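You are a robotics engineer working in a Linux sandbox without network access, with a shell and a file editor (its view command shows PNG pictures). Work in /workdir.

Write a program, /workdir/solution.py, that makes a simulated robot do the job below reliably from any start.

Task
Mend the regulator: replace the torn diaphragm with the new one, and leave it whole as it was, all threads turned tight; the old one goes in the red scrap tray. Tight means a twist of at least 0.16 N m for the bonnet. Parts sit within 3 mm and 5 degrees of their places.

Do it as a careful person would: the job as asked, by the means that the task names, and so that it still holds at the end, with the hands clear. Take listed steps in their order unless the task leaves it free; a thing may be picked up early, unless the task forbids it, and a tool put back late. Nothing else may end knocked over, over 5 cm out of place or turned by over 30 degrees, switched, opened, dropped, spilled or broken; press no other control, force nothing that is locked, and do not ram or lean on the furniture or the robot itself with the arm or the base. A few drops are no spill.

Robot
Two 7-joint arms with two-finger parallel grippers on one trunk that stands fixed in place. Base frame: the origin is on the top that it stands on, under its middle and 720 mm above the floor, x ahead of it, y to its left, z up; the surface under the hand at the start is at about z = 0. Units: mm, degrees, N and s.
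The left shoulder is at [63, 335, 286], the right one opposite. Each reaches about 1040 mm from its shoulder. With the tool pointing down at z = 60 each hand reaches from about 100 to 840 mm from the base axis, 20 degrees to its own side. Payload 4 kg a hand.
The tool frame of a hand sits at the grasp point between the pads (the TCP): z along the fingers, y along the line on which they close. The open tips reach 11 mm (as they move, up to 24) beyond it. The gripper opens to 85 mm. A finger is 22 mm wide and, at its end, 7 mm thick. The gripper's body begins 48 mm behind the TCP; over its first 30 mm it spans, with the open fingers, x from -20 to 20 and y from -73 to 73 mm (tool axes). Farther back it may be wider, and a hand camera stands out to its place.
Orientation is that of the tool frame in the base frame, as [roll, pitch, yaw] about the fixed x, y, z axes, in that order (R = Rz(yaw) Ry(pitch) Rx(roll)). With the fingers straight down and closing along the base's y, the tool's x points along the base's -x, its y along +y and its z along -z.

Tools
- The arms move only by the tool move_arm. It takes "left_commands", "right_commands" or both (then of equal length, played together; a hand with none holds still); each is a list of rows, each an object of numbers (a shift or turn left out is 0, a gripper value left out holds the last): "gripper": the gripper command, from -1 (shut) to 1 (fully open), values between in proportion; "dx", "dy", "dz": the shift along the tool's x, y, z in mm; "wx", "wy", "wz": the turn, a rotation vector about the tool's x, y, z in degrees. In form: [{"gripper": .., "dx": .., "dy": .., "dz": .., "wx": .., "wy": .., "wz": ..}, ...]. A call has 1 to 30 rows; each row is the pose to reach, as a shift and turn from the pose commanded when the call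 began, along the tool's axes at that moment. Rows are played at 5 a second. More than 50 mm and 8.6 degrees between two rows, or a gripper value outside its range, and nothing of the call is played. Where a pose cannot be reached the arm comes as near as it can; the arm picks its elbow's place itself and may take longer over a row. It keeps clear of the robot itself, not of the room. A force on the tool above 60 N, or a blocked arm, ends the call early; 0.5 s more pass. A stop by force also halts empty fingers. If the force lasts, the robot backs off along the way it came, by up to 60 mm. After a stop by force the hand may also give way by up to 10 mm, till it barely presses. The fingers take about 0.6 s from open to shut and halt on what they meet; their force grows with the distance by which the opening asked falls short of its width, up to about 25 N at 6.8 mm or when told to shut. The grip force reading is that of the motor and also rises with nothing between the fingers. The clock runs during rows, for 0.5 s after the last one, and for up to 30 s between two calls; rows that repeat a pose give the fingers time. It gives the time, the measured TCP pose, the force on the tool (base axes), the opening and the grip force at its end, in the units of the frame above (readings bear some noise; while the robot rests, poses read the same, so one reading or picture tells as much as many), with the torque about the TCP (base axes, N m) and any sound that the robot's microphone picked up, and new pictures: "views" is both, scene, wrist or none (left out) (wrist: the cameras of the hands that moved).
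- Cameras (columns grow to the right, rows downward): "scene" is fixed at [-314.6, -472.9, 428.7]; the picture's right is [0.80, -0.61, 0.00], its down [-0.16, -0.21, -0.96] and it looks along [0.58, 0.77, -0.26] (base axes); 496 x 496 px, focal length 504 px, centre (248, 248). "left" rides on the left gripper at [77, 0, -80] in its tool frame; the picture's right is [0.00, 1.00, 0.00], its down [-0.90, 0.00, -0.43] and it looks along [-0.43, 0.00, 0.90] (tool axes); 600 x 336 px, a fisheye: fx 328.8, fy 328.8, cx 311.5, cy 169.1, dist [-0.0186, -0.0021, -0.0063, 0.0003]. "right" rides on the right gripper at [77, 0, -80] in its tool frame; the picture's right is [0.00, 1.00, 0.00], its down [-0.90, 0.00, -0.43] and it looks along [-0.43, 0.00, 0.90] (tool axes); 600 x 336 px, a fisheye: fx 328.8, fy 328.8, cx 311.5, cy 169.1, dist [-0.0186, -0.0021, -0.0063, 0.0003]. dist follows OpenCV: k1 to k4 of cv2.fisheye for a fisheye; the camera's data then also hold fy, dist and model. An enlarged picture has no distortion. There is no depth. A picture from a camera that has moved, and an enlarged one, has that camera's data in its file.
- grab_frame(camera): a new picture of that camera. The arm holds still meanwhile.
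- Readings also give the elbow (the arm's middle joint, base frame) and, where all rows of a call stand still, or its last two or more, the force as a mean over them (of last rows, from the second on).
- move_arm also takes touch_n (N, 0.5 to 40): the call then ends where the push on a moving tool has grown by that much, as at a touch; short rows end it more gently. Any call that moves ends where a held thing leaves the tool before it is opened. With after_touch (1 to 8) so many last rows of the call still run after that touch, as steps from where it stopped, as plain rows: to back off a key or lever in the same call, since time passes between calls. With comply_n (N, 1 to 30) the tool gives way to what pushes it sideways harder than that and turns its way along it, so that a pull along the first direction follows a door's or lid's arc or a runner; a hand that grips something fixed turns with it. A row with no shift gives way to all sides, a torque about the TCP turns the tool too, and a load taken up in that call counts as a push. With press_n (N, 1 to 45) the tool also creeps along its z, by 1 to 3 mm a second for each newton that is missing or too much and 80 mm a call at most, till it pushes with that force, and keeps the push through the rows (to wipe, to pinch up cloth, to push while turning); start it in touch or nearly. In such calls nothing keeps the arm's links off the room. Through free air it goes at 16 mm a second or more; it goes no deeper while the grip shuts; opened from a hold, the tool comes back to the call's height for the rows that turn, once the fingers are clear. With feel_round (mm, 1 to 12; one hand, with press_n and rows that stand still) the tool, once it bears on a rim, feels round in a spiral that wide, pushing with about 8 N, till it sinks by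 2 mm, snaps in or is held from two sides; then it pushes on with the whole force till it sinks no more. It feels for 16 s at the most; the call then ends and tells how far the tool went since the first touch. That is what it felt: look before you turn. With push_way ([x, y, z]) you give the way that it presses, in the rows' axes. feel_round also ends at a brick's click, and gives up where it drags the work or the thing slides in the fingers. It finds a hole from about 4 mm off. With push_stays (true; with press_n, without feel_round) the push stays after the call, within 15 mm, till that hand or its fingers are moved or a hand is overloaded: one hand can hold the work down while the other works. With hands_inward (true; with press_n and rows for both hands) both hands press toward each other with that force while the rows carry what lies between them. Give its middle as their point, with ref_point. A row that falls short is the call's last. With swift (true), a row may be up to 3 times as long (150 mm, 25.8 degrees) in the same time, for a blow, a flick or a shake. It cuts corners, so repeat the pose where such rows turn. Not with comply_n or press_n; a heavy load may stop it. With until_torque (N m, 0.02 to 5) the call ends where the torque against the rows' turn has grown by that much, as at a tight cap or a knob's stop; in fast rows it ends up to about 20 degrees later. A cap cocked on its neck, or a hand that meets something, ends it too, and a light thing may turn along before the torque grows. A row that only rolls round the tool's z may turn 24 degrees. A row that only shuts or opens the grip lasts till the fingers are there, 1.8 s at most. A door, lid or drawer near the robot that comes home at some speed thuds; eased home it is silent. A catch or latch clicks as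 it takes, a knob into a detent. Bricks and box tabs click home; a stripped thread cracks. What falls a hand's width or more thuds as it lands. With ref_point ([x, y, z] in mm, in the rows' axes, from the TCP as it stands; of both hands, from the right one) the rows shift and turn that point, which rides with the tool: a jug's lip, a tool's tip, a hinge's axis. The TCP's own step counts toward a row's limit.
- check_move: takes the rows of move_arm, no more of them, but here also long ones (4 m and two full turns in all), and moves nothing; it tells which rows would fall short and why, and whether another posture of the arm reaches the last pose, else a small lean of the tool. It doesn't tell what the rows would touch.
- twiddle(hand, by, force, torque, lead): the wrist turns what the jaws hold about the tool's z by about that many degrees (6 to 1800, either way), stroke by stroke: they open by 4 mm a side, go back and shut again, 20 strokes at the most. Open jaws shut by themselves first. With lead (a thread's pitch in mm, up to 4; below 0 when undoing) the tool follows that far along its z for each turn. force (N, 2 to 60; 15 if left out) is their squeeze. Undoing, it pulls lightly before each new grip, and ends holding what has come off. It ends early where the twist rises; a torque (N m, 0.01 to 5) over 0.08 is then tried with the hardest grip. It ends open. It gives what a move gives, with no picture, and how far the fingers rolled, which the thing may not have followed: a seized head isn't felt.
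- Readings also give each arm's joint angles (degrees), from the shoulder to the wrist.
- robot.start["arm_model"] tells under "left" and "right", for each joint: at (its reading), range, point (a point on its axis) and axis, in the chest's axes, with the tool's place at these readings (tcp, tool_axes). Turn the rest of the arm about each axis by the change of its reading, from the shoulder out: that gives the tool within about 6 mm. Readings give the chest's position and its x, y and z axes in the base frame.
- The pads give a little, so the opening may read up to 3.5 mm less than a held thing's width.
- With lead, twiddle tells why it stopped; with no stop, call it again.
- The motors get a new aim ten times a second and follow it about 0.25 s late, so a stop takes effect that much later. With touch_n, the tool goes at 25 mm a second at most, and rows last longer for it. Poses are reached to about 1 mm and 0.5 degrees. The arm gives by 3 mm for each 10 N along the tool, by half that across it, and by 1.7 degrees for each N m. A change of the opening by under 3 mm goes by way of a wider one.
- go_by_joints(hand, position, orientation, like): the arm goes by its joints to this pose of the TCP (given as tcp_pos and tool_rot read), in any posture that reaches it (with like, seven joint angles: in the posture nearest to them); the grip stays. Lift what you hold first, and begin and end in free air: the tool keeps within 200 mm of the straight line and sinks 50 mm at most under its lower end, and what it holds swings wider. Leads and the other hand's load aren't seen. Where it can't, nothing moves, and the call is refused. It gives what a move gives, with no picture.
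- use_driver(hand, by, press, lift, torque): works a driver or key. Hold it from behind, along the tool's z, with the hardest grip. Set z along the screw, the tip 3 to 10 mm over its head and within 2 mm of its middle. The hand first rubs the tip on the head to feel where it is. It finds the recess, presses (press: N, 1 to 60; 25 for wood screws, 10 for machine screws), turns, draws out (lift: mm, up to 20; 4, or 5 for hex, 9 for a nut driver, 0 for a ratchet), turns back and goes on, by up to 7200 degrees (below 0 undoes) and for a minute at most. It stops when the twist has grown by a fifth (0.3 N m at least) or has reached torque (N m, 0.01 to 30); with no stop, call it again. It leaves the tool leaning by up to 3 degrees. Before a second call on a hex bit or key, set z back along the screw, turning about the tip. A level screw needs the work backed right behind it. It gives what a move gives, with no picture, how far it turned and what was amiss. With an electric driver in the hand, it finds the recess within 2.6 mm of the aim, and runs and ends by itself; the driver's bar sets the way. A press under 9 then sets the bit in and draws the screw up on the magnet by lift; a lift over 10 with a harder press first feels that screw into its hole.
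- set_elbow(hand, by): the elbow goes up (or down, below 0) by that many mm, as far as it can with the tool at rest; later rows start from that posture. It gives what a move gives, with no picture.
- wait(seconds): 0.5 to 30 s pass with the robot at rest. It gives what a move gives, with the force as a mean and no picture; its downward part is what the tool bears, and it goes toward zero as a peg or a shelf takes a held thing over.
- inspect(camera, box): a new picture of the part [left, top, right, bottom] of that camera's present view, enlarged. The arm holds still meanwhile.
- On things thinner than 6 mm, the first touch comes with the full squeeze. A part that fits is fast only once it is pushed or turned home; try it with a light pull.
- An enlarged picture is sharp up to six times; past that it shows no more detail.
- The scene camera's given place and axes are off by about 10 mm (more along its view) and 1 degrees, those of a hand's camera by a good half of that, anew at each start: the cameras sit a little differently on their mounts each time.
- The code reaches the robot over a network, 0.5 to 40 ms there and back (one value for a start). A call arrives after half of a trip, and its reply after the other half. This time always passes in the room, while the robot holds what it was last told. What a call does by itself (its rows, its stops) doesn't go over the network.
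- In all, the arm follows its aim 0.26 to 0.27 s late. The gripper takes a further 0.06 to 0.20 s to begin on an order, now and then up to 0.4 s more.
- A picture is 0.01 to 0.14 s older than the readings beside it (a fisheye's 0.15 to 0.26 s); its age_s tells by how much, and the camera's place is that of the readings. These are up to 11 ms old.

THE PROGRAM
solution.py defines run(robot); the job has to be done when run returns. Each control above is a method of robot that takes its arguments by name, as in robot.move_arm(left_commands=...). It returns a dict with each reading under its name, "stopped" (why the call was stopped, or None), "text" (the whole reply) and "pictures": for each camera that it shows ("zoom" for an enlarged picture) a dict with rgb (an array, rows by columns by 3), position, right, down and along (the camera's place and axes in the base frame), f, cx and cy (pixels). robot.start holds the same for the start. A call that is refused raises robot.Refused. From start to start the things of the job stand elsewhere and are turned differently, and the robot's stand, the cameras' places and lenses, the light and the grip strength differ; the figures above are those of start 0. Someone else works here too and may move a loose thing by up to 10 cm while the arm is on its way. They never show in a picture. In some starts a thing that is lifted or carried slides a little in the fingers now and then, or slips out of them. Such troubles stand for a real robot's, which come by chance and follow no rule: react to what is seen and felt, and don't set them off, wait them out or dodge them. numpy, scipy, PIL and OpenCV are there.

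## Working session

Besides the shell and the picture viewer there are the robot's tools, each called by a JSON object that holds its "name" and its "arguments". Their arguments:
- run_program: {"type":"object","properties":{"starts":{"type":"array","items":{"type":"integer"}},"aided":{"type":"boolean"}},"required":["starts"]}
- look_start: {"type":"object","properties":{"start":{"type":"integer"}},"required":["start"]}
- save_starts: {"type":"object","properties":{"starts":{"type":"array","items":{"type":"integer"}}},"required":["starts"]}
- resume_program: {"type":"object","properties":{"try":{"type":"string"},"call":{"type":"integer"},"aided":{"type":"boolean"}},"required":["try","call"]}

Start 0 reads:
clock: 0.0
left_tcp_pos: [463.4, 422.1, 358.0]
left_tool_rot: [-180.0, 0.0, -180.0]
left_contact_force: [0.7, 0.1, -0.3]
left_torque: [0.0, -0.03, -0.01]
left_opening: 85.2
left_finger_force: 0.1
left_joint angles: [30.4, 20.0, 63.1, 82.5, -17.7, 88.2, -148.2]
left_elbow: [194.5, 262.8, 680.9]
right_tcp_pos: [375.9, -10.9, 355.0]
right_tool_rot: [180.0, 0.0, -180.0]
right_contact_force: [0.1, -0.1, -0.1]
right_torque: [0.0, 0.0, 0.0]
right_opening: 85.3
right_finger_force: 0.0
right_joint angles: [45.3, 18.8, 0.3, 74.8, -0.1, 86.4, 134.9]
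right_elbow: [159.9, -234.2, 681.2]
chest position: [0.1, 0.0, 285.8]
chest axes: [[1.0, -0.0004, 0.0], [0.0004, 1.0, 0.0], [0.0, 0.0, 1.0]]
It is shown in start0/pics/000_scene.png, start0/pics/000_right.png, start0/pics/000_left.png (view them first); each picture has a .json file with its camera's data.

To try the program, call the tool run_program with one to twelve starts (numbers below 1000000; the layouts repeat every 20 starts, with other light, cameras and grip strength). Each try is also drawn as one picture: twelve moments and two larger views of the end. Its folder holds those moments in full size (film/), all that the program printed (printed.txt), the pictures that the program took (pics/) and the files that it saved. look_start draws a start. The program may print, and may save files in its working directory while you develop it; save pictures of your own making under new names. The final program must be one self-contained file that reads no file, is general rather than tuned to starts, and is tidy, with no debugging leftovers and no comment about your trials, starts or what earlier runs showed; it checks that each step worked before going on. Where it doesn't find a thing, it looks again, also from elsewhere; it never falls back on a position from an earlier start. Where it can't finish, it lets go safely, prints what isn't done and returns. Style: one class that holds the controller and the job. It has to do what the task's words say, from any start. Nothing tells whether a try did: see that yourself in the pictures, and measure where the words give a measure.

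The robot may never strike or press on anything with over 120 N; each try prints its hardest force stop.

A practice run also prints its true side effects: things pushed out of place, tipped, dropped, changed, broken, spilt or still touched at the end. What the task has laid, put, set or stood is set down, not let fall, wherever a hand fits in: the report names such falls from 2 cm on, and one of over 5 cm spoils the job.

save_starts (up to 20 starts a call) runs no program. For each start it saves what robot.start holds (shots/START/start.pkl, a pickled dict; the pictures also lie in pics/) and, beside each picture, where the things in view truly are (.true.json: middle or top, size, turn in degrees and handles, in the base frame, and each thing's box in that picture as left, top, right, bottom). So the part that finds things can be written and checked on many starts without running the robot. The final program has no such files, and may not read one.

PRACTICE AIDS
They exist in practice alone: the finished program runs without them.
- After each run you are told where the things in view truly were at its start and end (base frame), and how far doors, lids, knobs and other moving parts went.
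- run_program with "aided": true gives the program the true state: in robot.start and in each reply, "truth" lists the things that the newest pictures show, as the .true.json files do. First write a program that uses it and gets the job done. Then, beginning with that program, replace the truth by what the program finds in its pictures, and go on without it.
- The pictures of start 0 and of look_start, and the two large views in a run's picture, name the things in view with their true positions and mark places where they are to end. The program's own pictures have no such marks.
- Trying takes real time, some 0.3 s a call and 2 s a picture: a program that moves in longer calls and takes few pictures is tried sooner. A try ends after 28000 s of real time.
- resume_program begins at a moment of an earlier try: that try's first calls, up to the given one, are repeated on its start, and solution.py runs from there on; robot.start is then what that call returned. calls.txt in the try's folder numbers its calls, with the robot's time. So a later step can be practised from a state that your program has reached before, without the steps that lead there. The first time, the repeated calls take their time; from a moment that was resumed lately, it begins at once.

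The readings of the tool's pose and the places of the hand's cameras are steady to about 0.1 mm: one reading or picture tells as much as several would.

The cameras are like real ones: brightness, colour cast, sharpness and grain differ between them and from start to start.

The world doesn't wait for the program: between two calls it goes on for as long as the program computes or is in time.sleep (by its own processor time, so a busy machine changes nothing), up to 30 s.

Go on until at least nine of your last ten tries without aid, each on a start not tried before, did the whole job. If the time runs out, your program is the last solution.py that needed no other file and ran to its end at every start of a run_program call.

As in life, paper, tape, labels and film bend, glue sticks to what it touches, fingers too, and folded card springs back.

```bash
cd /workdir; ls -laR . | head -50; cat start0/pics/*.json; nproc; free -g; python3 -c "import cv2, numpy, scipy; print(cv2.__version__, numpy.__version__, scipy.__version__)"; pip list 2>/dev/null
```

```text
.:
total 16
drwxr-xr-x  4 agent agent 4096 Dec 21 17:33 .
drwxr-xr-x 22 root  root  4096 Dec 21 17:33 ..
drwxr-xr-x  2 agent agent 4096 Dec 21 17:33 pics
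drwxr-xr-x  3 agent agent 4096 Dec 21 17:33 start0

./pics:
total 8
drwxr-xr-x 2 agent agent 4096 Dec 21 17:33 .
drwxr-xr-x 4 agent agent 4096 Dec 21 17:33 ..

./start0:
total 12
drwxr-xr-x 3 agent agent 4096 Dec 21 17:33 .
drwxr-xr-x 4 agent agent 4096 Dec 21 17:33 ..
drwxr-xr-x 2 agent agent 4096 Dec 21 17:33 pics

./start0/pics:
total 900
drwxr-xr-x 2 agent agent   4096 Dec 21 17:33 .
drwxr-xr-x 3 agent agent   4096 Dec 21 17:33 ..
-rw-r--r-- 1 agent agent    271 Jan  1  1970 000_left.json
-rw-r--r-- 1 agent agent 258561 Jan  1  1970 000_left.png
-rw-r--r-- 1 agent agent    269 Jan  1  1970 000_right.json
-rw-r--r-- 1 agent agent 277867 Jan  1  1970 000_right.png
-rw-r--r-- 1 agent agent    196 Jan  1  1970 000_scene.json
-rw-r--r-- 1 agent agent 357099 Jan  1  1970 000_scene.png
{"position": [385.6, 421.7, 438.8], "right": [0.0015, 1.0, -0.0003], "down": [0.9029, -0.0013, 0.4298], "along": [0.4298, -0.001, -0.9029], "f": 328.8, "cx": 311.5, "cy": 169.1, "fy": 328.8, "dist": [-0.0186, -0.0021, -0.0063, 0.0003], "model": "fisheye", "age_s": 0.226}{"position": [299.0, -9.9, 435.8], "right": [0.0015, 1.0, -0.0002], "down": [0.903, -0.0013, 0.4298], "along": [0.4298, -0.0008, -0.903], "f": 328.8, "cx": 311.5, "cy": 169.1, "fy": 328.8, "dist": [-0.0186, -0.0021, -0.0063, 0.0003], "model": "fisheye", "age_s": 0.179}{"position": [-314.6, -472.9, 428.7], "right": [0.7957, -0.6058, 0.0], "down": [-0.1593, -0.2093, -0.9648], "along": [0.5844, 0.7676, -0.263], "f": 503.7, "cx": 248.0, "cy": 248.0, "age_s": 0.114}2
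               total        used        free      shared  buff/cache   available
Mem:               3           0           3           0           0           3
Swap:              0           0           0
4.12.0 2.3.5 1.16.1
```

View /workdir/start0/pics/000_scene.png

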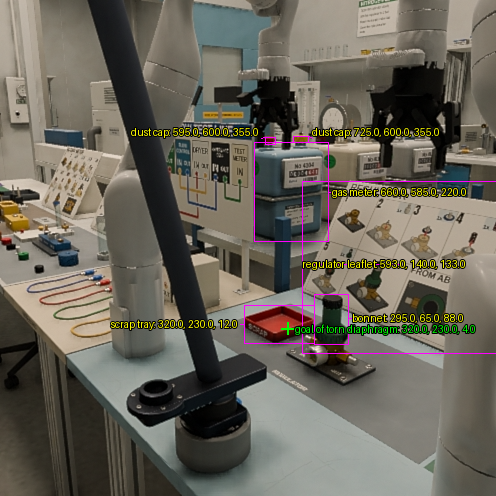

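View /workdir/start0/pics/000_right.png

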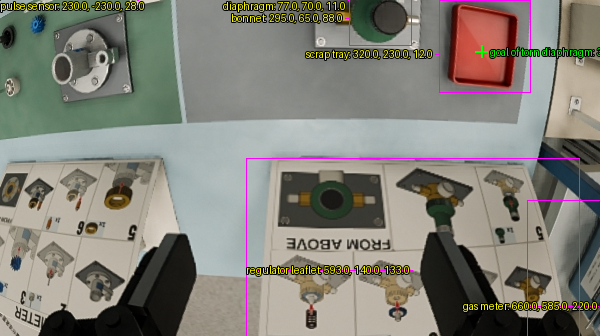

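View /workdir/start0/pics/000_left.png

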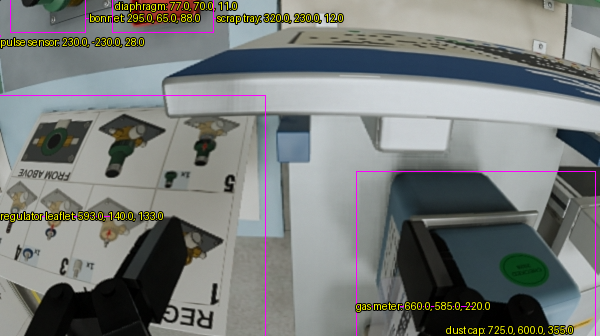

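{"name": "save_starts", "arguments": {"starts": [0,1,2,3,4,5,6,7,8,9,10,11,12,13,14,15,16,17,18,19]}}

```text
shots/0: start.pkl, pics/000_scene.true.json, pics/000_right.true.json, pics/000_left.true.json
shots/1: start.pkl, pics/000_scene.true.json, pics/000_right.true.json, pics/000_left.true.json
shots/2: start.pkl, pics/000_scene.true.json, pics/000_right.true.json, pics/000_left.true.json
shots/3: start.pkl, pics/000_scene.true.json, pics/000_right.true.json, pics/000_left.true.json
shots/4: start.pkl, pics/000_scene.true.json, pics/000_right.true.json, pics/000_left.true.json
shots/5: start.pkl, pics/000_scene.true.json, pics/000_right.true.json, pics/000_left.true.json
shots/6: start.pkl, pics/000_scene.true.json, pics/000_right.true.json, pics/000_left.true.json
shots/7: start.pkl, pics/000_scene.true.json, pics/000_right.true.json, pics/000_left.true.json
shots/8: start.pkl, pics/000_scene.true.json, pics/000_right.true.json, pics/000_left.true.json
shots/9: start.pkl, pics/000_scene.true.json, pics/000_right.true.json, pics/000_left.true.json
shots/10: start.pkl, pics/000_scene.true.json, pics/000_right.true.json, pics/000_left.true.json
shots/11: start.pkl, pics/000_scene.true.json, pics/000_right.true.json, pics/000_left.true.json
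shots/12: start.pkl, pics/000_scene.true.json, pics/000_right.true.json, pics/000_left.true.json
shots/13: start.pkl, pics/000_scene.true.json, pics/000_right.true.json, pics/000_left.true.json
shots/14: start.pkl, pics/000_scene.true.json, pics/000_right.true.json, pics/000_left.true.json
shots/15: start.pkl, pics/000_scene.true.json, pics/000_right.true.json, pics/000_left.true.json
shots/16: start.pkl, pics/000_scene.true.json, pics/000_right.true.json, pics/000_left.true.json
shots/17: start.pkl, pics/000_scene.true.json, pics/000_right.true.json, pics/000_left.true.json
shots/18: start.pkl, pics/000_scene.true.json, pics/000_right.true.json, pics/000_left.true.json
shots/19: start.pkl, pics/000_scene.true.json, pics/000_right.true.json, pics/000_left.true.json
```

```bash
cd /workdir; ls shots/0/pics; cat shots/0/pics/*.true.json; echo; python3 -c "
import pickle
s=pickle.load(open('shots/0/start.pkl','rb'))
for k,v in s.items():
    if k=='pictures':
        for c,p in v.items(): print(c,{a:(b if a!='rgb' else b.shape) for a,b in p.items()})
    else: print(k,repr(v))
"
```

```text
000_left.json
000_left.png
000_left.true.json
000_right.json
000_right.png
000_right.true.json
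000_scene.json
000_scene.png
000_scene.true.json
{"time_s": 0.0, "things": [{"name": "diaphragm", "centre": [77.0, 70.0, 11.0], "size": [40.0, 40.0, 22.0], "yaw": -137.0, "tilt": 0, "foot_top_z": [0.0, 22.0], "box": [71, -137, 111, -102]}, {"name": "bonnet", "centre": [295.0, 65.0, 88.0], "size": [58.0, 58.0, 74.0], "yaw": -90.0, "tilt": 0, "foot_top_z": [51.0, 125.0], "box": [10, -44, 85, 32]}, {"name": "red scrap tray", "top": [320.0, 230.0, 4.0], "size": [90.0, 100.0], "yaw": -90.0}, {"name": "dust cap", "centre": [595.0, 600.0, 355.0], "size": [43.0, 43.0, 16.0], "yaw": 0.0, "tilt": 0, "foot_top_z": [347.0, 363.0]}, {"name": "gas meter", "centre": [660.0, 585.0, 220.0], "size": [214.0, 186.0, 280.0], "yaw": 0.0, "tilt": 0, "foot_top_z": [80.0, 360.0], "box": [356, 171, 595, 436]}, {"name": "dust cap", "centre": [725.0, 600.0, 355.0], "size": [43.0, 43.0, 16.0], "yaw": 0.0, "tilt": 0, "foot_top_z": [347.0, 363.0], "box": [446, 405, 499, 441]}, {"name": "regulator leaflet", "centre": [593.0, 140.0, 133.0], "size": [420.0, 193.0, 265.0], "yaw": -92.0, "tilt": 0, "foot_top_z": [0.0, 265.0], "box": [-28, 95, 265, 340]}, {"name": "pulse sensor", "centre": [230.0, -230.0, 28.0], "size": [18.0, 18.0, 48.0], "yaw": -90.0, "tilt": 0, "foot_top_z": [4.0, 52.0], "box": [-21, -4, -11, 12]}, {"name": "scrap tray", "centre": [320.0, 230.0, 12.0], "size": [100.0, 110.0, 24.0], "yaw": -90.0, "tilt": 0, "foot_top_z": [0.0, 24.0], "box": [112, -63, 213, 32]}]}{"time_s": 0.0, "things": [{"name": "diaphragm", "centre": [77.0, 70.0, 11.0], "size": [40.0, 40.0, 22.0], "yaw": -137.0, "tilt": 0, "foot_top_z": [0.0, 22.0], "box": [352, -141, 388, -115]}, {"name": "bonnet", "centre": [295.0, 65.0, 88.0], "size": [58.0, 58.0, 74.0], "yaw": -90.0, "tilt": 0, "foot_top_z": [51.0, 125.0], "box": [349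, -10, 411, 45]}, {"name": "red scrap tray", "top": [320.0, 230.0, 4.0], "size": [90.0, 100.0], "yaw": -90.0}, {"name": "dust cap", "centre": [595.0, 600.0, 355.0], "size": [43.0, 43.0, 16.0], "yaw": 0.0, "tilt": 0, "foot_top_z": [347.0, 363.0]}, {"name": "gas meter", "centre": [660.0, 585.0, 220.0], "size": [214.0, 186.0, 280.0], "yaw": 0.0, "tilt": 0, "foot_top_z": [80.0, 360.0], "box": [527, 200, 669, 415]}, {"name": "dust cap", "centre": [725.0, 600.0, 355.0], "size": [43.0, 43.0, 16.0], "yaw": 0.0, "tilt": 0, "foot_top_z": [347.0, 363.0]}, {"name": "regulator leaflet", "centre": [593.0, 140.0, 133.0], "size": [420.0, 193.0, 265.0], "yaw": -92.0, "tilt": 0, "foot_top_z": [0.0, 265.0], "box": [246, 158, 579, 384]}, {"name": "pulse sensor", "centre": [230.0, -230.0, 28.0], "size": [18.0, 18.0, 48.0], "yaw": -90.0, "tilt": 0, "foot_top_z": [4.0, 52.0], "box": [125, -26, 151, -4]}, {"name": "scrap tray", "centre": [320.0, 230.0, 12.0], "size": [100.0, 110.0, 24.0], "yaw": -90.0, "tilt": 0, "foot_top_z": [0.0, 24.0], "box": [439, 0, 530, 92]}]}{"time_s": 0.0, "things": [{"name": "diaphragm", "centre": [77.0, 70.0, 11.0], "size": [40.0, 40.0, 22.0], "yaw": -137.0, "tilt": 0, "foot_top_z": [0.0, 22.0]}, {"name": "bonnet", "centre": [295.0, 65.0, 88.0], "size": [58.0, 58.0, 74.0], "yaw": -90.0, "tilt": 0, "foot_top_z": [51.0, 125.0], "box": [314, 294, 348, 344]}, {"name": "red scrap tray", "top": [320.0, 230.0, 4.0], "size": [90.0, 100.0], "yaw": -90.0}, {"name": "dust cap", "centre": [595.0, 600.0, 355.0], "size": [43.0, 43.0, 16.0], "yaw": 0.0, "tilt": 0, "foot_top_z": [347.0, 363.0], "box": [265, 137, 275, 144]}, {"name": "gas meter", "centre": [660.0, 585.0, 220.0], "size": [214.0, 186.0, 280.0], "yaw": 0.0, "tilt": 0, "foot_top_z": [80.0, 360.0], "box": [254, 142, 328,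 241]}, {"name": "dust cap", "centre": [725.0, 600.0, 355.0], "size": [43.0, 43.0, 16.0], "yaw": 0.0, "tilt": 0, "foot_top_z": [347.0, 363.0], "box": [293, 136, 308, 142]}, {"name": "regulator leaflet", "centre": [593.0, 140.0, 133.0], "size": [420.0, 193.0, 265.0], "yaw": -92.0, "tilt": 0, "foot_top_z": [0.0, 265.0], "box": [302, 181, 496, 353]}, {"name": "pulse sensor", "centre": [230.0, -230.0, 28.0], "size": [18.0, 18.0, 48.0], "yaw": -90.0, "tilt": 0, "foot_top_z": [4.0, 52.0]}, {"name": "scrap tray", "centre": [320.0, 230.0, 12.0], "size": [100.0, 110.0, 24.0], "yaw": -90.0, "tilt": 0, "foot_top_z": [0.0, 24.0], "box": [244, 305, 314, 343]}]}
stopped None
text 'clock: 0.0\nleft_tcp_pos: [463.4, 422.1, 358.0]\nleft_tool_rot: [-180.0, 0.0, -180.0]\nleft_contact_force: [0.7, 0.1, -0.3]\nleft_torque: [0.0, -0.03, -0.01]\nleft_opening: 85.2\nleft_finger_force: 0.1\nleft_joint angles: [30.4, 20.0, 63.1, 82.5, -17.7, 88.2, -148.2]\nleft_elbow: [194.5, 262.8, 680.9]\nright_tcp_pos: [375.9, -10.9, 355.0]\nright_tool_rot: [180.0, 0.0, -180.0]\nright_contact_force: [0.1, -0.1, -0.1]\nright_torque: [0.0, 0.0, 0.0]\nright_opening: 85.3\nright_finger_force: 0.0\nright_joint angles: [45.3, 18.8, 0.3, 74.8, -0.1, 86.4, 134.9]\nright_elbow: [159.9, -234.2, 681.2]\nchest position: [0.1, 0.0, 285.8]\nchest axes: [[1.0, -0.0004, 0.0], [0.0004, 1.0, 0.0], [0.0, 0.0, 1.0]]'
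clock 0.0
left_tcp_pos [463.4, 422.1, 358.0]
left_tool_rot [-180.0, 0.0, -180.0]
left_contact_force [0.7, 0.1, -0.3]
left_torque [0.0, -0.03, -0.01]
left_opening 85.2
left_finger_force 0.1
left_joint angles [30.4, 20.0, 63.1, 82.5, -17.7, 88.2, -148.2]
left_elbow [194.5, 262.8, 680.9]
right_tcp_pos [375.9, -10.9, 355.0]
right_tool_rot [180.0, 0.0, -180.0]
right_contact_force [0.1, -0.1, -0.1]
right_torque [0.0, 0.0, 0.0]
right_opening 85.3
right_finger_force 0.0
right_joint angles [45.3, 18.8, 0.3, 74.8, -0.1, 86.4, 134.9]
right_elbow [159.9, -234.2, 681.2]
chest position [0.1, 0.0, 285.8]
chest axes [[1.0, -0.0004, 0.0], [0.0004, 1.0, 0.0], [0.0, 0.0, 1.0]]
scene {'position': array([-314.6, -472.9,  428.7]), 'right': array([ 0.7957, -0.6058,  0.    ]), 'down': array([-0.1593, -0.2093, -0.9648]), 'along': array([ 0.5844,  0.7676, -0.263 ]), 'f': 503.7, 'cx': 248.0, 'cy': 248.0, 'age_s': 0.114, 'rgb': (496, 496, 3)}
right {'position': array([299. ,  -9.9, 435.8]), 'right': array([ 1.5e-03,  1.0e+00, -2.0e-04]), 'down': array([ 0.903 , -0.0013,  0.4298]), 'along': array([ 4.298e-01, -8.000e-04, -9.030e-01]), 'f': 328.8, 'cx': 311.5, 'cy': 169.1, 'fy': 328.8, 'dist': array([-0.0186, -0.0021, -0.0063,  0.0003]), 'model': 'fisheye', 'age_s': 0.179, 'rgb': (336, 600, 3)}
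left {'position': array([385.6, 421.7, 438.8]), 'right': array([ 1.5e-03,  1.0e+00, -3.0e-04]), 'down': array([ 0.9029, -0.0013,  0.4298]), 'along': array([ 0.4298, -0.001 , -0.9029]), 'f': 328.8, 'cx': 311.5, 'cy': 169.1, 'fy': 328.8, 'dist': array([-0.0186, -0.0021, -0.0063,  0.0003]), 'model': 'fisheye', 'age_s': 0.226, 'rgb': (336, 600, 3)}
arm_model {'left': {'at': [30.39, 19.97, 63.07, 82.51, -17.74, 88.23, -148.19], 'range': [[-175.0, 175.0], [-126.0, 126.0], [-175.0, 175.0], [2.0, 145.0], [-175.0, 175.0], [-117.0, 117.0], [-175.0, 175.0]], 'point': [[60.0, 330.0, -128.3], [62.7, 334.6, 0.0], [127.9, 303.8, 197.8], [193.1, 262.2, 393.6], [373.3, 366.8, 385.2], [463.4, 422.4, 381.9], [463.5, 422.3, 214.5]], 'axis': [[0.0, 0.0, -1.0], [0.5058, 0.8626, 0.0], [0.2946, -0.1728, 0.9399], [-0.4938, 0.8145, 0.3045], [0.8496, 0.5266, -0.0309], [-0.5268, 0.85, 0.0], [0.0, 0.0, -1.0]], 'slides': [False, False, False, False, False, False, False], 'tcp': [463.5, 422.3, 72.4], 'tool_axes': [[-1.0, 0.0003, 0.0], [0.0003, 1.0, 0.0], [0.0, 0.0, -1.0]]}, 'right': {'at': [45.34, 18.78, 0.31, 74.82, -0.1, 86.4, 134.94], 'range': [[-175.0, 175.0], [-126.0, 126.0], [-175.0, 175.0], [2.0, 145.0], [-175.0, 175.0], [-117.0, 117.0], [-175.0, 175.0]], 'point': [[60.0, -330.0, -128.3], [63.8, -333.8, 0.0], [116.0, -290.1, 199.2], [159.0, -237.4, 398.4], [301.5, -85.7, 385.3], [376.1, -10.8, 378.7], [376.0, -10.6, 211.2]], 'axis': [[0.0, 0.0, 1.0], [-0.7113, 0.7029, 0.0], [-0.2262, -0.229, -0.9468], [-0.7077, 0.7065, -0.0018], [-0.7052, -0.7062, 0.0627], [-0.7076, 0.7066, 0.0], [-0.0001, -0.0001, 1.0]], 'slides': [False, False, False, False, False, False, False], 'tcp': [376.0, -10.6, 69.2], 'tool_axes': [[-1.0, 0.0003, -0.0001], [0.0003, 1.0, 0.0001], [0.0001, 0.0001, -1.0]]}}
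```

```bash
cd /workdir; python3 -c "
import pickle,json,glob
import numpy as np, cv2
ims=[];imr=[];iml=[]
for i in range(20):
    s=pickle.load(open(f'shots/{i}/start.pkl','rb'))
    print(i, s['left_tcp_pos'], s['left_tool_rot'], s['right_tcp_pos'], s['right_tool_rot'], s['chest position'], s['pictures']['scene']['position'], s['pictures']['scene']['along'])
    d={}
    for f in glob.glob(f'shots/{i}/pics/*.true.json'):
        t=json.load(open(f))
        t=t if isinstance(t,list) else t.get('things',t)
        for x in t: d[x['name']]=x
    for n,x in d.items(): print('    ',n,{a:b for a,b in x.items() if a not in('name','box')})
    ims.append(s['pictures']['scene']['rgb']); imr.append(s['pictures']['right']['rgb'])
def grid(l,n): return np.vstack([np.hstack(l[i:i+n]) for i in range(0,len(l),n)])
cv2.imwrite('g_scene.png',grid(ims[:12],4)[...,::-1])
cv2.imwrite('g_right.png',grid(imr[:12],3)[...,::-1])
" | head -150
```

```text
0 [463.4, 422.1, 358.0] [-180.0, 0.0, -180.0] [375.9, -10.9, 355.0] [180.0, 0.0, -180.0] [0.1, 0.0, 285.8] [-314.6 -472.9  428.7] [ 0.5844  0.7676 -0.263 ]
     diaphragm {'centre': [77.0, 70.0, 11.0], 'size': [40.0, 40.0, 22.0], 'yaw': -137.0, 'tilt': 0, 'foot_top_z': [0.0, 22.0]}
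     bonnet {'centre': [295.0, 65.0, 88.0], 'size': [58.0, 58.0, 74.0], 'yaw': -90.0, 'tilt': 0, 'foot_top_z': [51.0, 125.0]}
     red scrap tray {'top': [320.0, 230.0, 4.0], 'size': [90.0, 100.0], 'yaw': -90.0}
     dust cap {'centre': [725.0, 600.0, 355.0], 'size': [43.0, 43.0, 16.0], 'yaw': 0.0, 'tilt': 0, 'foot_top_z': [347.0, 363.0]}
     gas meter {'centre': [660.0, 585.0, 220.0], 'size': [214.0, 186.0, 280.0], 'yaw': 0.0, 'tilt': 0, 'foot_top_z': [80.0, 360.0]}
     regulator leaflet {'centre': [593.0, 140.0, 133.0], 'size': [420.0, 193.0, 265.0], 'yaw': -92.0, 'tilt': 0, 'foot_top_z': [0.0, 265.0]}
     pulse sensor {'centre': [230.0, -230.0, 28.0], 'size': [18.0, 18.0, 48.0], 'yaw': -90.0, 'tilt': 0, 'foot_top_z': [4.0, 52.0]}
     scrap tray {'centre': [320.0, 230.0, 12.0], 'size': [100.0, 110.0, 24.0], 'yaw': -90.0, 'tilt': 0, 'foot_top_z': [0.0, 24.0]}
1 [433.0, 328.1, 390.2] [-180.0, 0.1, 179.9] [456.5, -54.5, 365.4] [179.9, 0.1, 179.9] [-0.2, -0.1, 285.8] [-140.4 1167.7  371.2] [ 0.3692 -0.917  -0.1512]
     diaphragm {'centre': [363.0, 86.0, 11.0], 'size': [40.0, 40.0, 22.0], 'yaw': 114.0, 'tilt': 0, 'foot_top_z': [0.0, 22.0]}
     bonnet {'centre': [295.0, 65.0, 88.0], 'size': [58.0, 58.0, 74.0], 'yaw': -90.0, 'tilt': 0, 'foot_top_z': [51.0, 125.0]}
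     red scrap tray {'top': [320.0, 230.0, 4.0], 'size': [90.0, 100.0], 'yaw': -90.0}
     dust cap {'centre': [595.0, 600.0, 355.0], 'size': [43.0, 43.0, 16.0], 'yaw': 0.0, 'tilt': 0, 'foot_top_z': [347.0, 363.0]}
     regulator leaflet {'centre': [566.0, 82.0, 133.0], 'size': [420.0, 193.0, 265.0], 'yaw': -89.0, 'tilt': 0, 'foot_top_z': [0.0, 265.0]}
     gas meter {'centre': [660.0, 585.0, 220.0], 'size': [214.0, 186.0, 280.0], 'yaw': 0.0, 'tilt': 0, 'foot_top_z': [80.0, 360.0]}
     scrap tray {'centre': [320.0, 230.0, 12.0], 'size': [100.0, 110.0, 24.0], 'yaw': -90.0, 'tilt': 0, 'foot_top_z': [0.0, 24.0]}
     pulse sensor {'centre': [230.0, -230.0, 28.0], 'size': [18.0, 18.0, 48.0], 'yaw': -90.0, 'tilt': 0, 'foot_top_z': [4.0, 52.0]}
2 [424.1, 340.2, 321.5] [-180.0, 0.1, -179.9] [371.0, -61.4, 405.6] [180.0, 0.0, -180.0] [0.1, -0.0, 285.8] [1133.1  692.6  671.4] [-0.784  -0.472  -0.4031]
     diaphragm {'centre': [208.0, 169.0, 11.0], 'size': [40.0, 40.0, 22.0], 'yaw': 81.0, 'tilt': 0, 'foot_top_z': [0.0, 22.0]}
     bonnet {'centre': [215.0, 55.0, 88.0], 'size': [58.0, 58.0, 74.0], 'yaw': 180.0, 'tilt': 0, 'foot_top_z': [51.0, 125.0]}
     red scrap tray {'top': [380.0, 30.0, 4.0], 'size': [90.0, 100.0], 'yaw': -180.0}
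     yellow hose {'centre': [610.0, 307.0, 4.0], 'corners': [[587.0, 363.0, 3.0], [582.0, 227.0, 7.0], [638.0, 227.0, 7.0], [637.0, 366.0, 3.0]], 'top_z': 7.0}
     yellow hose plug {'centre': [638.0, 206.0, 8.0], 'size': [15.0, 15.0, 46.0], 'yaw': 180.0, 'tilt': 90, 'foot_top_z': [0.0, 15.0]}
     regulator leaflet {'centre': [155.0, -163.0, 133.0], 'size': [420.0, 193.0, 265.0], 'yaw': -180.0, 'tilt': 0, 'foot_top_z': [0.0, 265.0]}
     scrap tray {'centre': [380.0, 30.0, 12.0], 'size': [100.0, 110.0, 24.0], 'yaw': -180.0, 'tilt': 0, 'foot_top_z': [0.0, 24.0]}
     green hose plug {'centre': [690.0, 206.0, 8.0], 'size': [15.0, 15.0, 46.0], 'yaw': -180.0, 'tilt': 90, 'foot_top_z': [0.0, 15.0]}
     green hose {'centre': [718.0, 307.0, 4.0], 'corners': [[696.0, 361.0, 3.0], [690.0, 227.0, 7.0], [746.0, 227.0, 7.0], [738.0, 368.0, 3.0]], 'top_z': 7.0}
3 [454.5, 431.8, 322.0] [180.0, 0.0, 179.9] [375.1, 29.7, 356.9] [-180.0, 0.0, -180.0] [0.0, -0.1, 285.7] [-34.6 944.7 333.1] [ 0.334  -0.9282 -0.1642]
     diaphragm {'centre': [224.0, 46.0, 11.0], 'size': [40.0, 40.0, 22.0], 'yaw': -174.0, 'tilt': 0, 'foot_top_z': [0.0, 22.0]}
     bonnet {'centre': [295.0, 115.0, 88.0], 'size': [58.0, 58.0, 74.0], 'yaw': -90.0, 'tilt': 0, 'foot_top_z': [51.0, 125.0]}
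     red scrap tray {'top': [320.0, 280.0, 4.0], 'size': [90.0, 100.0], 'yaw': -90.0}
     dust cap {'centre': [725.0, 650.0, 355.0], 'size': [43.0, 43.0, 16.0], 'yaw': 0.0, 'tilt': 0, 'foot_top_z': [347.0, 363.0]}
     gas meter {'centre': [660.0, 635.0, 220.0], 'size': [214.0, 186.0, 280.0], 'yaw': 0.0, 'tilt': 0, 'foot_top_z': [80.0, 360.0]}
     regulator leaflet {'centre': [540.0, 197.0, 133.0], 'size': [420.0, 193.0, 265.0], 'yaw': -94.0, 'tilt': 0, 'foot_top_z': [0.0, 265.0]}
     scrap tray {'centre': [320.0, 280.0, 12.0], 'size': [100.0, 110.0, 24.0], 'yaw': -90.0, 'tilt': 0, 'foot_top_z': [0.0, 24.0]}
     pulse sensor {'centre': [230.0, -180.0, 28.0], 'size': [18.0, 18.0, 48.0], 'yaw': -90.0, 'tilt': 0, 'foot_top_z': [4.0, 52.0]}
     yellow hose plug {'centre': [144.0, 482.0, 8.0], 'size': [15.0, 15.0, 46.0], 'yaw': -90.0, 'tilt': 90, 'foot_top_z': [0.0, 15.0]}
4 [401.5, 481.5, 388.4] [-180.0, 0.0, 180.0] [375.3, 26.0, 280.0] [180.0, 0.0, 180.0] [-0.1, -0.1, 285.7] [-350.9 -436.8  462.5] [ 0.6313  0.6917 -0.3507]
     diaphragm {'centre': [87.0, -29.0, 11.0], 'size': [40.0, 40.0, 22.0], 'yaw': 158.0, 'tilt': 0, 'foot_top_z': [0.0, 22.0]}
     bonnet {'centre': [245.0, 165.0, 88.0], 'size': [58.0, 58.0, 74.0], 'yaw': -90.0, 'tilt': 0, 'foot_top_z': [51.0, 125.0]}
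     red scrap tray {'top': [270.0, 330.0, 4.0], 'size': [90.0, 100.0], 'yaw': -90.0}
     dust cap {'centre': [675.0, 700.0, 355.0], 'size': [43.0, 43.0, 16.0], 'yaw': 0.0, 'tilt': 0, 'foot_top_z': [347.0, 363.0]}
     regulator leaflet {'centre': [538.0, 181.0, 133.0], 'size': [420.0, 193.0, 265.0], 'yaw': -90.0, 'tilt': 0, 'foot_top_z': [0.0, 265.0]}
     gas meter {'centre': [610.0, 685.0, 220.0], 'size': [214.0, 186.0, 280.0], 'yaw': 0.0, 'tilt': 0, 'foot_top_z': [80.0, 360.0]}
     pulse sensor {'centre': [180.0, -130.0, 28.0], 'size': [18.0, 18.0, 48.0], 'yaw': -90.0, 'tilt': 0, 'foot_top_z': [4.0, 52.0]}
     scrap tray {'centre': [270.0, 330.0, 12.0], 'size': [100.0, 110.0, 24.0], 'yaw': -90.0, 'tilt': 0, 'foot_top_z': [0.0, 24.0]}
5 [444.8, 312.9, 301.4] [-180.0, 0.1, -180.0] [452.0, -84.4, 347.5] [180.0, 0.0, -180.0] [0.1, 0.1, 285.7] [ 124.  -955.7  659.8] [ 0.075   0.9108 -0.4061]
     diaphragm {'centre': [160.0, -12.0, 11.0], 'size': [40.0, 40.0, 22.0], 'yaw': -180.0, 'tilt': 0, 'foot_top_z': [0.0, 22.0]}
     bonnet {'centre': [295.0, 65.0, 88.0], 'size': [58.0, 58.0, 74.0], 'yaw': -90.0, 'tilt': 0, 'foot_top_z': [51.0, 125.0]}
     red scrap tray {'top': [320.0, 230.0, 4.0], 'size': [90.0, 100.0], 'yaw': -90.0}
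     regulator leaflet {'centre': [553.0, 111.0, 133.0], 'size': [420.0, 193.0, 265.0], 'yaw': -74.0, 'tilt': 0, 'foot_top_z': [0.0, 265.0]}
     dust cap {'centre': [595.0, 600.0, 355.0], 'size': [43.0, 43.0, 16.0], 'yaw': 0.0, 'tilt': 0, 'foot_top_z': [347.0, 363.0]}
     scrap tray {'centre': [320.0, 230.0, 12.0], 'size': [100.0, 110.0, 24.0], 'yaw': -90.0, 'tilt': 0, 'foot_top_z': [0.0, 24.0]}
     gas meter {'centre': [660.0, 585.0, 220.0], 'size': [214.0, 186.0, 280.0], 'yaw': 0.0, 'tilt': 0, 'foot_top_z': [80.0, 360.0]}
     pulse sensor {'centre': [230.0, -230.0, 28.0], 'size': [18.0, 18.0, 48.0], 'yaw': -90.0, 'tilt': 0, 'foot_top_z': [4.0, 52.0]}
     yellow hose plug {'centre': [144.0, 432.0, 8.0], 'size': [15.0, 15.0, 46.0], 'yaw': -90.0, 'tilt': 90, 'foot_top_z': [0.0, 15.0]}
6 [473.5, 410.9, 325.0] [-179.9, 0.0, -180.0] [375.5, -22.7, 346.2] [-180.0, 0.0, -180.0] [-0.0, 0.1, 285.8] [  140.5 -1001.    587.1] [ 0.0779  0.9362 -0.3428]
     diaphragm {'centre': [181.0, 10.0, 11.0], 'size': [40.0, 40.0, 22.0], 'yaw': 87.0, 'tilt': 0, 'foot_top_z': [0.0, 22.0]}
     bonnet {'centre': [295.0, 65.0, 88.0], 'size': [58.0, 58.0, 74.0], 'yaw': -90.0, 'tilt': 0, 'foot_top_z': [51.0, 125.0]}
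     red scrap tray {'top': [320.0, 230.0, 4.0], 'size': [90.0, 100.0], 'yaw': -90.0}
     gas meter {'centre': [660.0, 585.0, 220.0], 'size': [214.0, 186.0, 280.0], 'yaw': 0.0, 'tilt': 0, 'foot_top_z': [80.0, 360.0]}
     dust cap {'centre': [725.0, 600.0, 355.0], 'size': [43.0, 43.0, 16.0], 'yaw': 0.0, 'tilt': 0, 'foot_top_z': [347.0, 363.0]}
     regulator leaflet {'centre': [547.0, 43.0, 133.0], 'size': [420.0, 193.0, 265.0], 'yaw': -74.0, 'tilt': 0, 'foot_top_z': [0.0, 265.0]}
     scrap tray {'centre': [320.0, 230.0, 12.0], 'size': [100.0, 110.0, 24.0], 'yaw': -90.0, 'tilt': 0, 'foot_top_z': [0.0, 24.0]}
     pulse sensor {'centre': [230.0, -230.0, 28.0], 'size': [18.0, 18.0, 48.0], 'yaw': -90.0, 'tilt': 0, 'foot_top_z': [4.0, 52.0]}
7 [386.1, 249.6, 368.7] [-180.0, 0.0, 180.0] [453.3, -76.4, 318.1] [179.9, 0.0, 180.0] [0.2, 0.1, 285.8] [   9.7 -678.3  331.6] [ 0.3202  0.9202 -0.2251]
     diaphragm {'centre': [233.0, -138.0, 11.0], 'size': [40.0, 40.0, 22.0], 'yaw': -175.0, 'tilt': 0, 'foot_top_z': [0.0, 22.0]}
     bonnet {'centre': [295.0, 65.0, 88.0], 'size': [58.0, 58.0, 74.0], 'yaw': -90.0, 'tilt': 0, 'foot_top_z': [51.0, 125.0]}
     red scrap tray {'top': [320.0, 230.0, 4.0], 'size': [90.0, 100.0], 'yaw': -90.0}
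     regulator leaflet {'centre': [611.0, 29.0, 133.0], 'size': [420.0, 193.0, 265.0], 'yaw': -93.0, 'tilt': 0, 'foot_top_z': [0.0, 265.0]}
     scrap tray {'centre': [320.0, 230.0, 12.0], 'size': [100.0, 110.0, 24.0], 'yaw': -90.0, 'tilt': 0, 'foot_top_z': [0.0, 24.0]}
     pulse sensor {'centre': [230.0, -230.0, 28.0], 'size': [18.0, 18.0, 48.0], 'yaw': -90.0, 'tilt': 0, 'foot_top_z': [4.0, 52.0]}
     dust cap {'centre': [595.0, 600.0, 355.0], 'size': [43.0, 43.0, 16.0], 'yaw': 0.0, 'tilt': 0, 'foot_top_z': [347.0, 363.0]}
8 [388.6, 468.0, 317.5] [180.0, 0.0, 179.9] [373.9, 41.1, 280.0] [-180.0, 0.0, 179.9] [-0.1, 0.0, 285.8] [-375.9 1238.9  484.8] [ 0.3914 -0.8864 -0.247 ]
     diaphragm {'centre': [79.0, -19.0, 11.0], 'size': [40.0, 40.0, 22.0], 'yaw': 89.0, 'tilt': 0, 'foot_top_z': [0.0, 22.0]}
     bonnet {'centre': [245.0, 115.0, 88.0], 'size': [58.0, 58.0, 74.0], 'yaw': -90.0, 'tilt': 0, 'foot_top_z': [51.0, 125.0]}
     red scrap tray {'top': [270.0, 280.0, 4.0], 'size': [90.0, 100.0], 'yaw': -90.0}
     regulator leaflet {'centre': [481.0, 189.0, 133.0], 'size': [420.0, 193.0, 265.0], 'yaw': -82.0, 'tilt': 0, 'foot_top_z': [0.0, 265.0]}
     gas meter {'centre': [610.0, 635.0, 220.0], 'size': [214.0, 186.0, 280.0], 'yaw': 0.0, 'tilt': 0, 'foot_top_z': [80.0, 360.0]}
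     scrap tray {'centre': [270.0, 280.0, 12.0], 'size': [100.0, 110.0, 24.0], 'yaw': -90.0, 'tilt': 0, 'foot_top_z': [0.0, 24.0]}
     pulse sensor {'centre': [180.0, -180.0, 28.0], 'size': [18.0, 18.0, 48.0], 'yaw': -90.0, 'tilt': 0, 'foot_top_z': [4.0, 52.0]}
     yellow hose plug {'centre': [94.0, 538.0, 8.0], 'size': [15.0, 15.0, 46.0], 'yaw': -90.0, 'tilt': 90, 'foot_top_z': [0.0, 15.0]}
     green hose plug {'centre': [94.0, 590.0, 8.0], 'size': [15.0, 15.0, 46.0], 'yaw': -90.0, 'tilt': 90, 'foot_top_z': [0.0, 15.0]}
9 [419.0, 347.0, 396.8] [-180.0, 0.1, -179.9] [368.5, -75.0, 358.2] [180.0, 0.1, -180.0] [-0.1, 0.2, 285.6] [ 133.6 -679.   467.2] [ 0.2318  0.9018 -0.3646]
     diaphragm {'centre': [288.0, -120.0, 11.0], 'size': [40.0, 40.0, 22.0], 'yaw': -61.0, 'tilt': 0, 'foot_top_z': [0.0, 22.0]}
     bonnet {'centre': [245.0, 65.0, 88.0], 'size': [58.0, 58.0, 74.0], 'yaw': -90.0, 'tilt': 0, 'foot_top_z': [51.0, 125.0]}
     red scrap tray {'top': [270.0, 230.0, 4.0], 'size': [90.0, 100.0], 'yaw': -90.0}
     dust cap {'centre': [675.0, 600.0, 355.0], 'size': [43.0, 43.0, 16.0], 'yaw': 0.0, 'tilt': 0, 'foot_top_z': [347.0, 363.0]}
     regulator leaflet {'centre': [482.0, 97.0, 133.0], 'size': [420.0, 193.0, 265.0], 'yaw': -80.0, 'tilt': 0, 'foot_top_z': [0.0, 265.0]}
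     gas meter {'centre': [610.0, 585.0, 220.0], 'size': [214.0, 186.0, 280.0], 'yaw': 0.0, 'tilt': 0, 'foot_top_z': [80.0, 360.0]}
     pulse sensor {'centre': [180.0, -230.0, 28.0], 'size': [18.0, 18.0, 48.0], 'yaw': -90.0, 'tilt': 0, 'foot_top_z': [4.0, 52.0]}
     scrap tray {'centre': [270.0, 230.0, 12.0], 'size': [100.0, 110.0, 24.0], 'yaw': -90.0, 'tilt': 0, 'foot_top_z': [0.0, 24.0]}
10 [435.4, 451.1, 395.4] [180.0, 0.0, 179.9] [374.5, 35.9, 335.4] [-180.0, 0.0, -180.0] [-0.0, 0.1, 285.7] [ 70.3 934.7 474.9] [ 0.3349 -0.8826 -0.33  ]
     diaphragm {'centre': [360.0, 121.0, 11.0], 'size': [40.0, 40.0, 22.0], 'yaw': 158.0, 'tilt': 0, 'foot_top_z': [0.0, 22.0]}
     bonnet {'centre': [295.0, 115.0, 88.0], 'size': [58.0, 58.0, 74.0], 'yaw': -90.0, 'tilt': 0, 'foot_top_z': [51.0, 125.0]}
     red scrap tray {'top': [320.0, 280.0, 4.0], 'size': [90.0, 100.0], 'yaw': -90.0}
     regulator leaflet {'centre': [573.0, 79.0, 133.0], 'size': [420.0, 193.0, 265.0], 'yaw': -91.0, 'tilt': 0, 'foot_top_z': [0.0, 265.0]}
     gas meter {'centre': [660.0, 635.0, 220.0], 'size': [214.0, 186.0, 280.0], 'yaw': 0.0, 'tilt': 0, 'foot_top_z': [80.0, 360.0]}
     pulse sensor {'centre': [230.0, -180.0, 28.0], 'size': [18.0, 18.0, 48.0], 'yaw': -90.0, 'tilt': 0, 'foot_top_z': [4.0, 52.0]}
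     scrap tray {'centre': [320.0, 280.0, 12.0], 'size': [100.0, 110.0, 24.0], 'yaw': -90.0, 'tilt': 0, 'foot_top_z': [0.0, 24.0]}
11 [400.5, 367.8, 394.7] [-180.0, 0.1, -180.0] [374.3, -37.4, 322.5] [180.0, 0.0, 180.0] [-0.2, -0.0, 285.9] [-440.3 -764.3  574.1] [ 0.5682  0.7519 -0.3343]
     diaphragm {'centre': [149.0, -49.0, 11.0], 'size': [40.0, 40.0, 22.0], 'yaw': -156.0, 'tilt': 0, 'foot_top_z': [0.0, 22.0]}
     bonnet {'centre': [295.0, 115.0, 88.0], 'size': [58.0, 58.0, 74.0], 'yaw': -90.0, 'tilt': 0, 'foot_top_z': [51.0, 125.0]}
     red scrap tray {'top': [320.0, 280.0, 4.0], 'size': [90.0, 100.0], 'yaw': -90.0}
     dust cap {'centre': [725.0, 650.0, 355.0], 'size': [43.0, 43.0, 16.0], 'yaw': 0.0, 'tilt': 0, 'foot_top_z': [347.0, 363.0]}
     pulse sensor {'centre': [230.0, -180.0, 28.0], 'size': [18.0, 18.0, 48.0], 'yaw': -90.0, 'tilt': 0, 'foot_top_z': [4.0, 52.0]}
     regulator leaflet {'centre': [581.0, 161.0, 133.0], 'size': [420.0, 193.0, 265.0], 'yaw': -95.0, 'tilt': 0, 'foot_top_z': [0.0, 265.0]}
     scrap tray {'centre': [320.0, 280.0, 12.0], 'size': [100.0, 110.0, 24.0], 'yaw': -90.0, 'tilt': 0, 'foot_top_z': [0.0, 24.0]}
     gas meter {'centre': [660.0, 635.0, 220.0], 'size': [214.0, 186.0, 280.0], 'yaw': 0.0, 'tilt': 0, 'foot_top_z': [80.0, 360.0]}
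12 [457.4, 472.6, 385.2] [-180.0, 0.0, 179.9] [376.2, 0.0, 317.9] [180.0, 0.0, -180.0] [0.0, 0.1, 285.8] [  152.7 -1347.8   857.8] [ 0.0603  0.8998 -0.4321]
     diaphragm {'centre': [192.0, 71.0, 11.0], 'size': [40.0, 40.0, 22.0], 'yaw': -163.0, 'tilt': 0, 'foot_top_z': [0.0, 22.0]}
     bonnet {'centre': [295.0, 65.0, 88.0], 'size': [58.0, 58.0, 74.0], 'yaw': -90.0, 'tilt': 0, 'foot_top_z': [51.0, 125.0]}
     red scrap tray {'top': [320.0, 230.0, 4.0], 'size': [90.0, 100.0], 'yaw': -90.0}
     dust cap {'centre': [725.0, 600.0, 355.0], 'size': [43.0, 43.0, 16.0], 'yaw': 0.0, 'tilt': 0, 'foot_top_z': [347.0, 363.0]}
     gas meter {'centre': [660.0, 585.0, 220.0], 'size': [214.0, 186.0, 280.0], 'yaw': 0.0, 'tilt': 0, 'foot_top_z': [80.0, 360.0]}
     regulator leaflet {'centre': [565.0, 9.0, 133.0], 'size': [420.0, 193.0, 265.0], 'yaw': -75.0, 'tilt': 0, 'foot_top_z': [0.0, 265.0]}
     scrap tray {'centre': [320.0, 230.0, 12.0], 'size': [100.0, 110.0, 24.0], 'yaw': -90.0, 'tilt': 0, 'foot_top_z': [0.0, 24.0]}
     pulse sensor {'centre': [230.0, -230.0, 28.0], 'size': [18.0, 18.0, 48.0], 'yaw': -90.0, 'tilt': 0, 'foot_top_z': [4.0, 52.0]}
13 [457.2, 293.5, 379.5] [180.0, 0.0, 179.9] [362.4, -100.6, 393.1] [-180.0, 0.0, -180.0] [-0.1, -0.0, 285.9] [  46.7 -761.6  423.8] [ 0.2771  0.9155 -0.2917]
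     diaphragm {'centre': [395.0, -246.0, 11.0], 'size': [40.0, 40.0, 22.0], 'yaw': 105.0, 'tilt': 0, 'foot_top_z': [0.0, 22.0]}
     bonnet {'centre': [295.0, 65.0, 88.0], 'size': [58.0, 58.0, 74.0], 'yaw': -90.0, 'tilt': 0, 'foot_top_z': [51.0, 125.0]}
     red scrap tray {'top': [320.0, 230.0, 4.0], 'size': [90.0, 100.0], 'yaw': -90.0}
     dust cap {'centre': [725.0, 600.0, 355.0], 'size': [43.0, 43.0, 16.0], 'yaw': 0.0, 'tilt': 0, 'foot_top_z': [347.0, 363.0]}
     regulator leaflet {'centre': [560.0, 133.0, 133.0], 'size': [420.0, 193.0, 265.0], 'yaw': -79.0, 'tilt': 0, 'foot_top_z': [0.0, 265.0]}
     gas meter {'centre': [660.0, 585.0, 220.0], 'size': [214.0, 186.0, 280.0], 'yaw': 0.0, 'tilt': 0, 'foot_top_z': [80.0, 360.0]}
     scrap tray {'centre': [320.0, 230.0, 12.0], 'size': [100.0, 110.0, 24.0], 'yaw': -90.0, 'tilt': 0, 'foot_top_z': [0.0, 24.0]}
     pulse sensor {'centre': [230.0, -230.0, 28.0], 'size': [18.0, 18.0, 48.0], 'yaw': -90.0, 'tilt': 0, 'foot_top_z': [4.0, 52.0]}
14 [357.5, 289.1, 373.6] [180.0, 0.0, -180.0] [376.1, 2.2, 390.0] [180.0, 0.0, 180.0] [-0.2, 0.2, 285.9] [ 80.3 850.5 459.7] [ 0.0985 -0.9348 -0.3411]
     diaphragm {'centre': [111.0, 61.0, 11.0], 'size': [40.0, 40.0, 22.0], 'yaw': -9.0, 'tilt': 0, 'foot_top_z': [0.0, 22.0]}
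     bonnet {'centre': [295.0, 65.0, 88.0], 'size': [58.0, 58.0, 74.0], 'yaw': -90.0, 'tilt': 0, 'foot_top_z': [51.0, 125.0]}
     red scrap tray {'top': [320.0, 230.0, 4.0], 'size': [90.0, 100.0], 'yaw': -90.0}
     regulator leaflet {'centre': [540.0, -2.0, 133.0], 'size': [420.0, 193.0, 265.0], 'yaw': -96.0, 'tilt': 0, 'foot_top_z': [0.0, 265.0]}
     scrap tray {'centre': [320.0, 230.0, 12.0], 'size': [100.0, 110.0, 24.0], 'yaw': -90.0, 'tilt': 0, 'foot_top_z': [0.0, 24.0]}
     yellow hose plug {'centre': [144.0, 432.0, 8.0], 'size': [15.0, 15.0, 46.0], 'yaw': -90.0, 'tilt': 90, 'foot_top_z': [0.0, 15.0]}
15 [463.0, 360.4, 307.4] [180.0, 0.0, 179.9] [451.5, -87.0, 333.8] [180.0, 0.0, 179.9] [0.1, -0.0, 285.6] [-347.5 -478.5  551.9] [ 0.6482  0.6324 -0.4241]
     diaphragm {'centre': [98.0, -25.0, 11.0], 'size': [40.0, 40.0, 22.0], 'yaw': -173.0, 'tilt': 0, 'foot_top_z': [0.0, 22.0]}
     bonnet {'centre': [295.0, 65.0, 88.0], 'size': [58.0, 58.0, 74.0], 'yaw': -90.0, 'tilt': 0, 'foot_top_z': [51.0, 125.0]}
     red scrap tray {'top': [320.0, 230.0, 4.0], 'size': [90.0, 100.0], 'yaw': -90.0}
     dust cap {'centre': [725.0, 600.0, 355.0], 'size': [43.0, 43.0, 16.0], 'yaw': 0.0, 'tilt': 0, 'foot_top_z': [347.0, 363.0]}
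     regulator leaflet {'centre': [599.0, 45.0, 133.0], 'size': [420.0, 193.0, 265.0], 'yaw': -90.0, 'tilt': 0, 'foot_top_z': [0.0, 265.0]}
     gas meter {'centre': [660.0, 585.0, 220.0], 'size': [214.0, 186.0, 280.0], 'yaw': 0.0, 'tilt': 0, 'foot_top_z': [80.0, 360.0]}
     scrap tray {'centre': [320.0, 230.0, 12.0], 'size': [100.0, 110.0, 24.0], 'yaw': -90.0, 'tilt': 0, 'foot_top_z': [0.0, 24.0]}
     pulse sensor {'centre': [230.0, -230.0, 28.0], 'size': [18.0, 18.0, 48.0], 'yaw': -90.0, 'tilt': 0, 'foot_top_z': [4.0, 52.0]}
     yellow hose plug {'centre': [144.0, 432.0, 8.0], 'size': [15.0, 15.0, 46.0], 'yaw': -90.0, 'tilt': 90, 'foot_top_z': [0.0, 15.0]}
16 [322.6, 193.4, 385.0] [180.0, 0.0, 180.0] [454.9, -66.2, 386.2] [-180.0, 0.0, 179.9] [0.0, 0.1, 286.1] [ 150.5 -682.1  376.7] [ 0.2881  0.9206 -0.2637]
     diaphragm {'centre': [291.0, -139.0, 11.0], 'size': [40.0, 40.0, 22.0], 'yaw': -115.0, 'tilt': 0, 'foot_top_z': [0.0, 22.0]}
     bonnet {'centre': [295.0, 65.0, 88.0], 'size': [58.0, 58.0, 74.0], 'yaw': -90.0, 'tilt': 0, 'foot_top_z': [51.0, 125.0]}
     red scrap tray {'top': [320.0, 230.0, 4.0], 'size': [90.0, 100.0], 'yaw': -90.0}
     regulator leaflet {'centre': [542.0, 57.0, 133.0], 'size': [420.0, 193.0, 265.0], 'yaw': -85.0, 'tilt': 0, 'foot_top_z': [0.0, 265.0]}
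```

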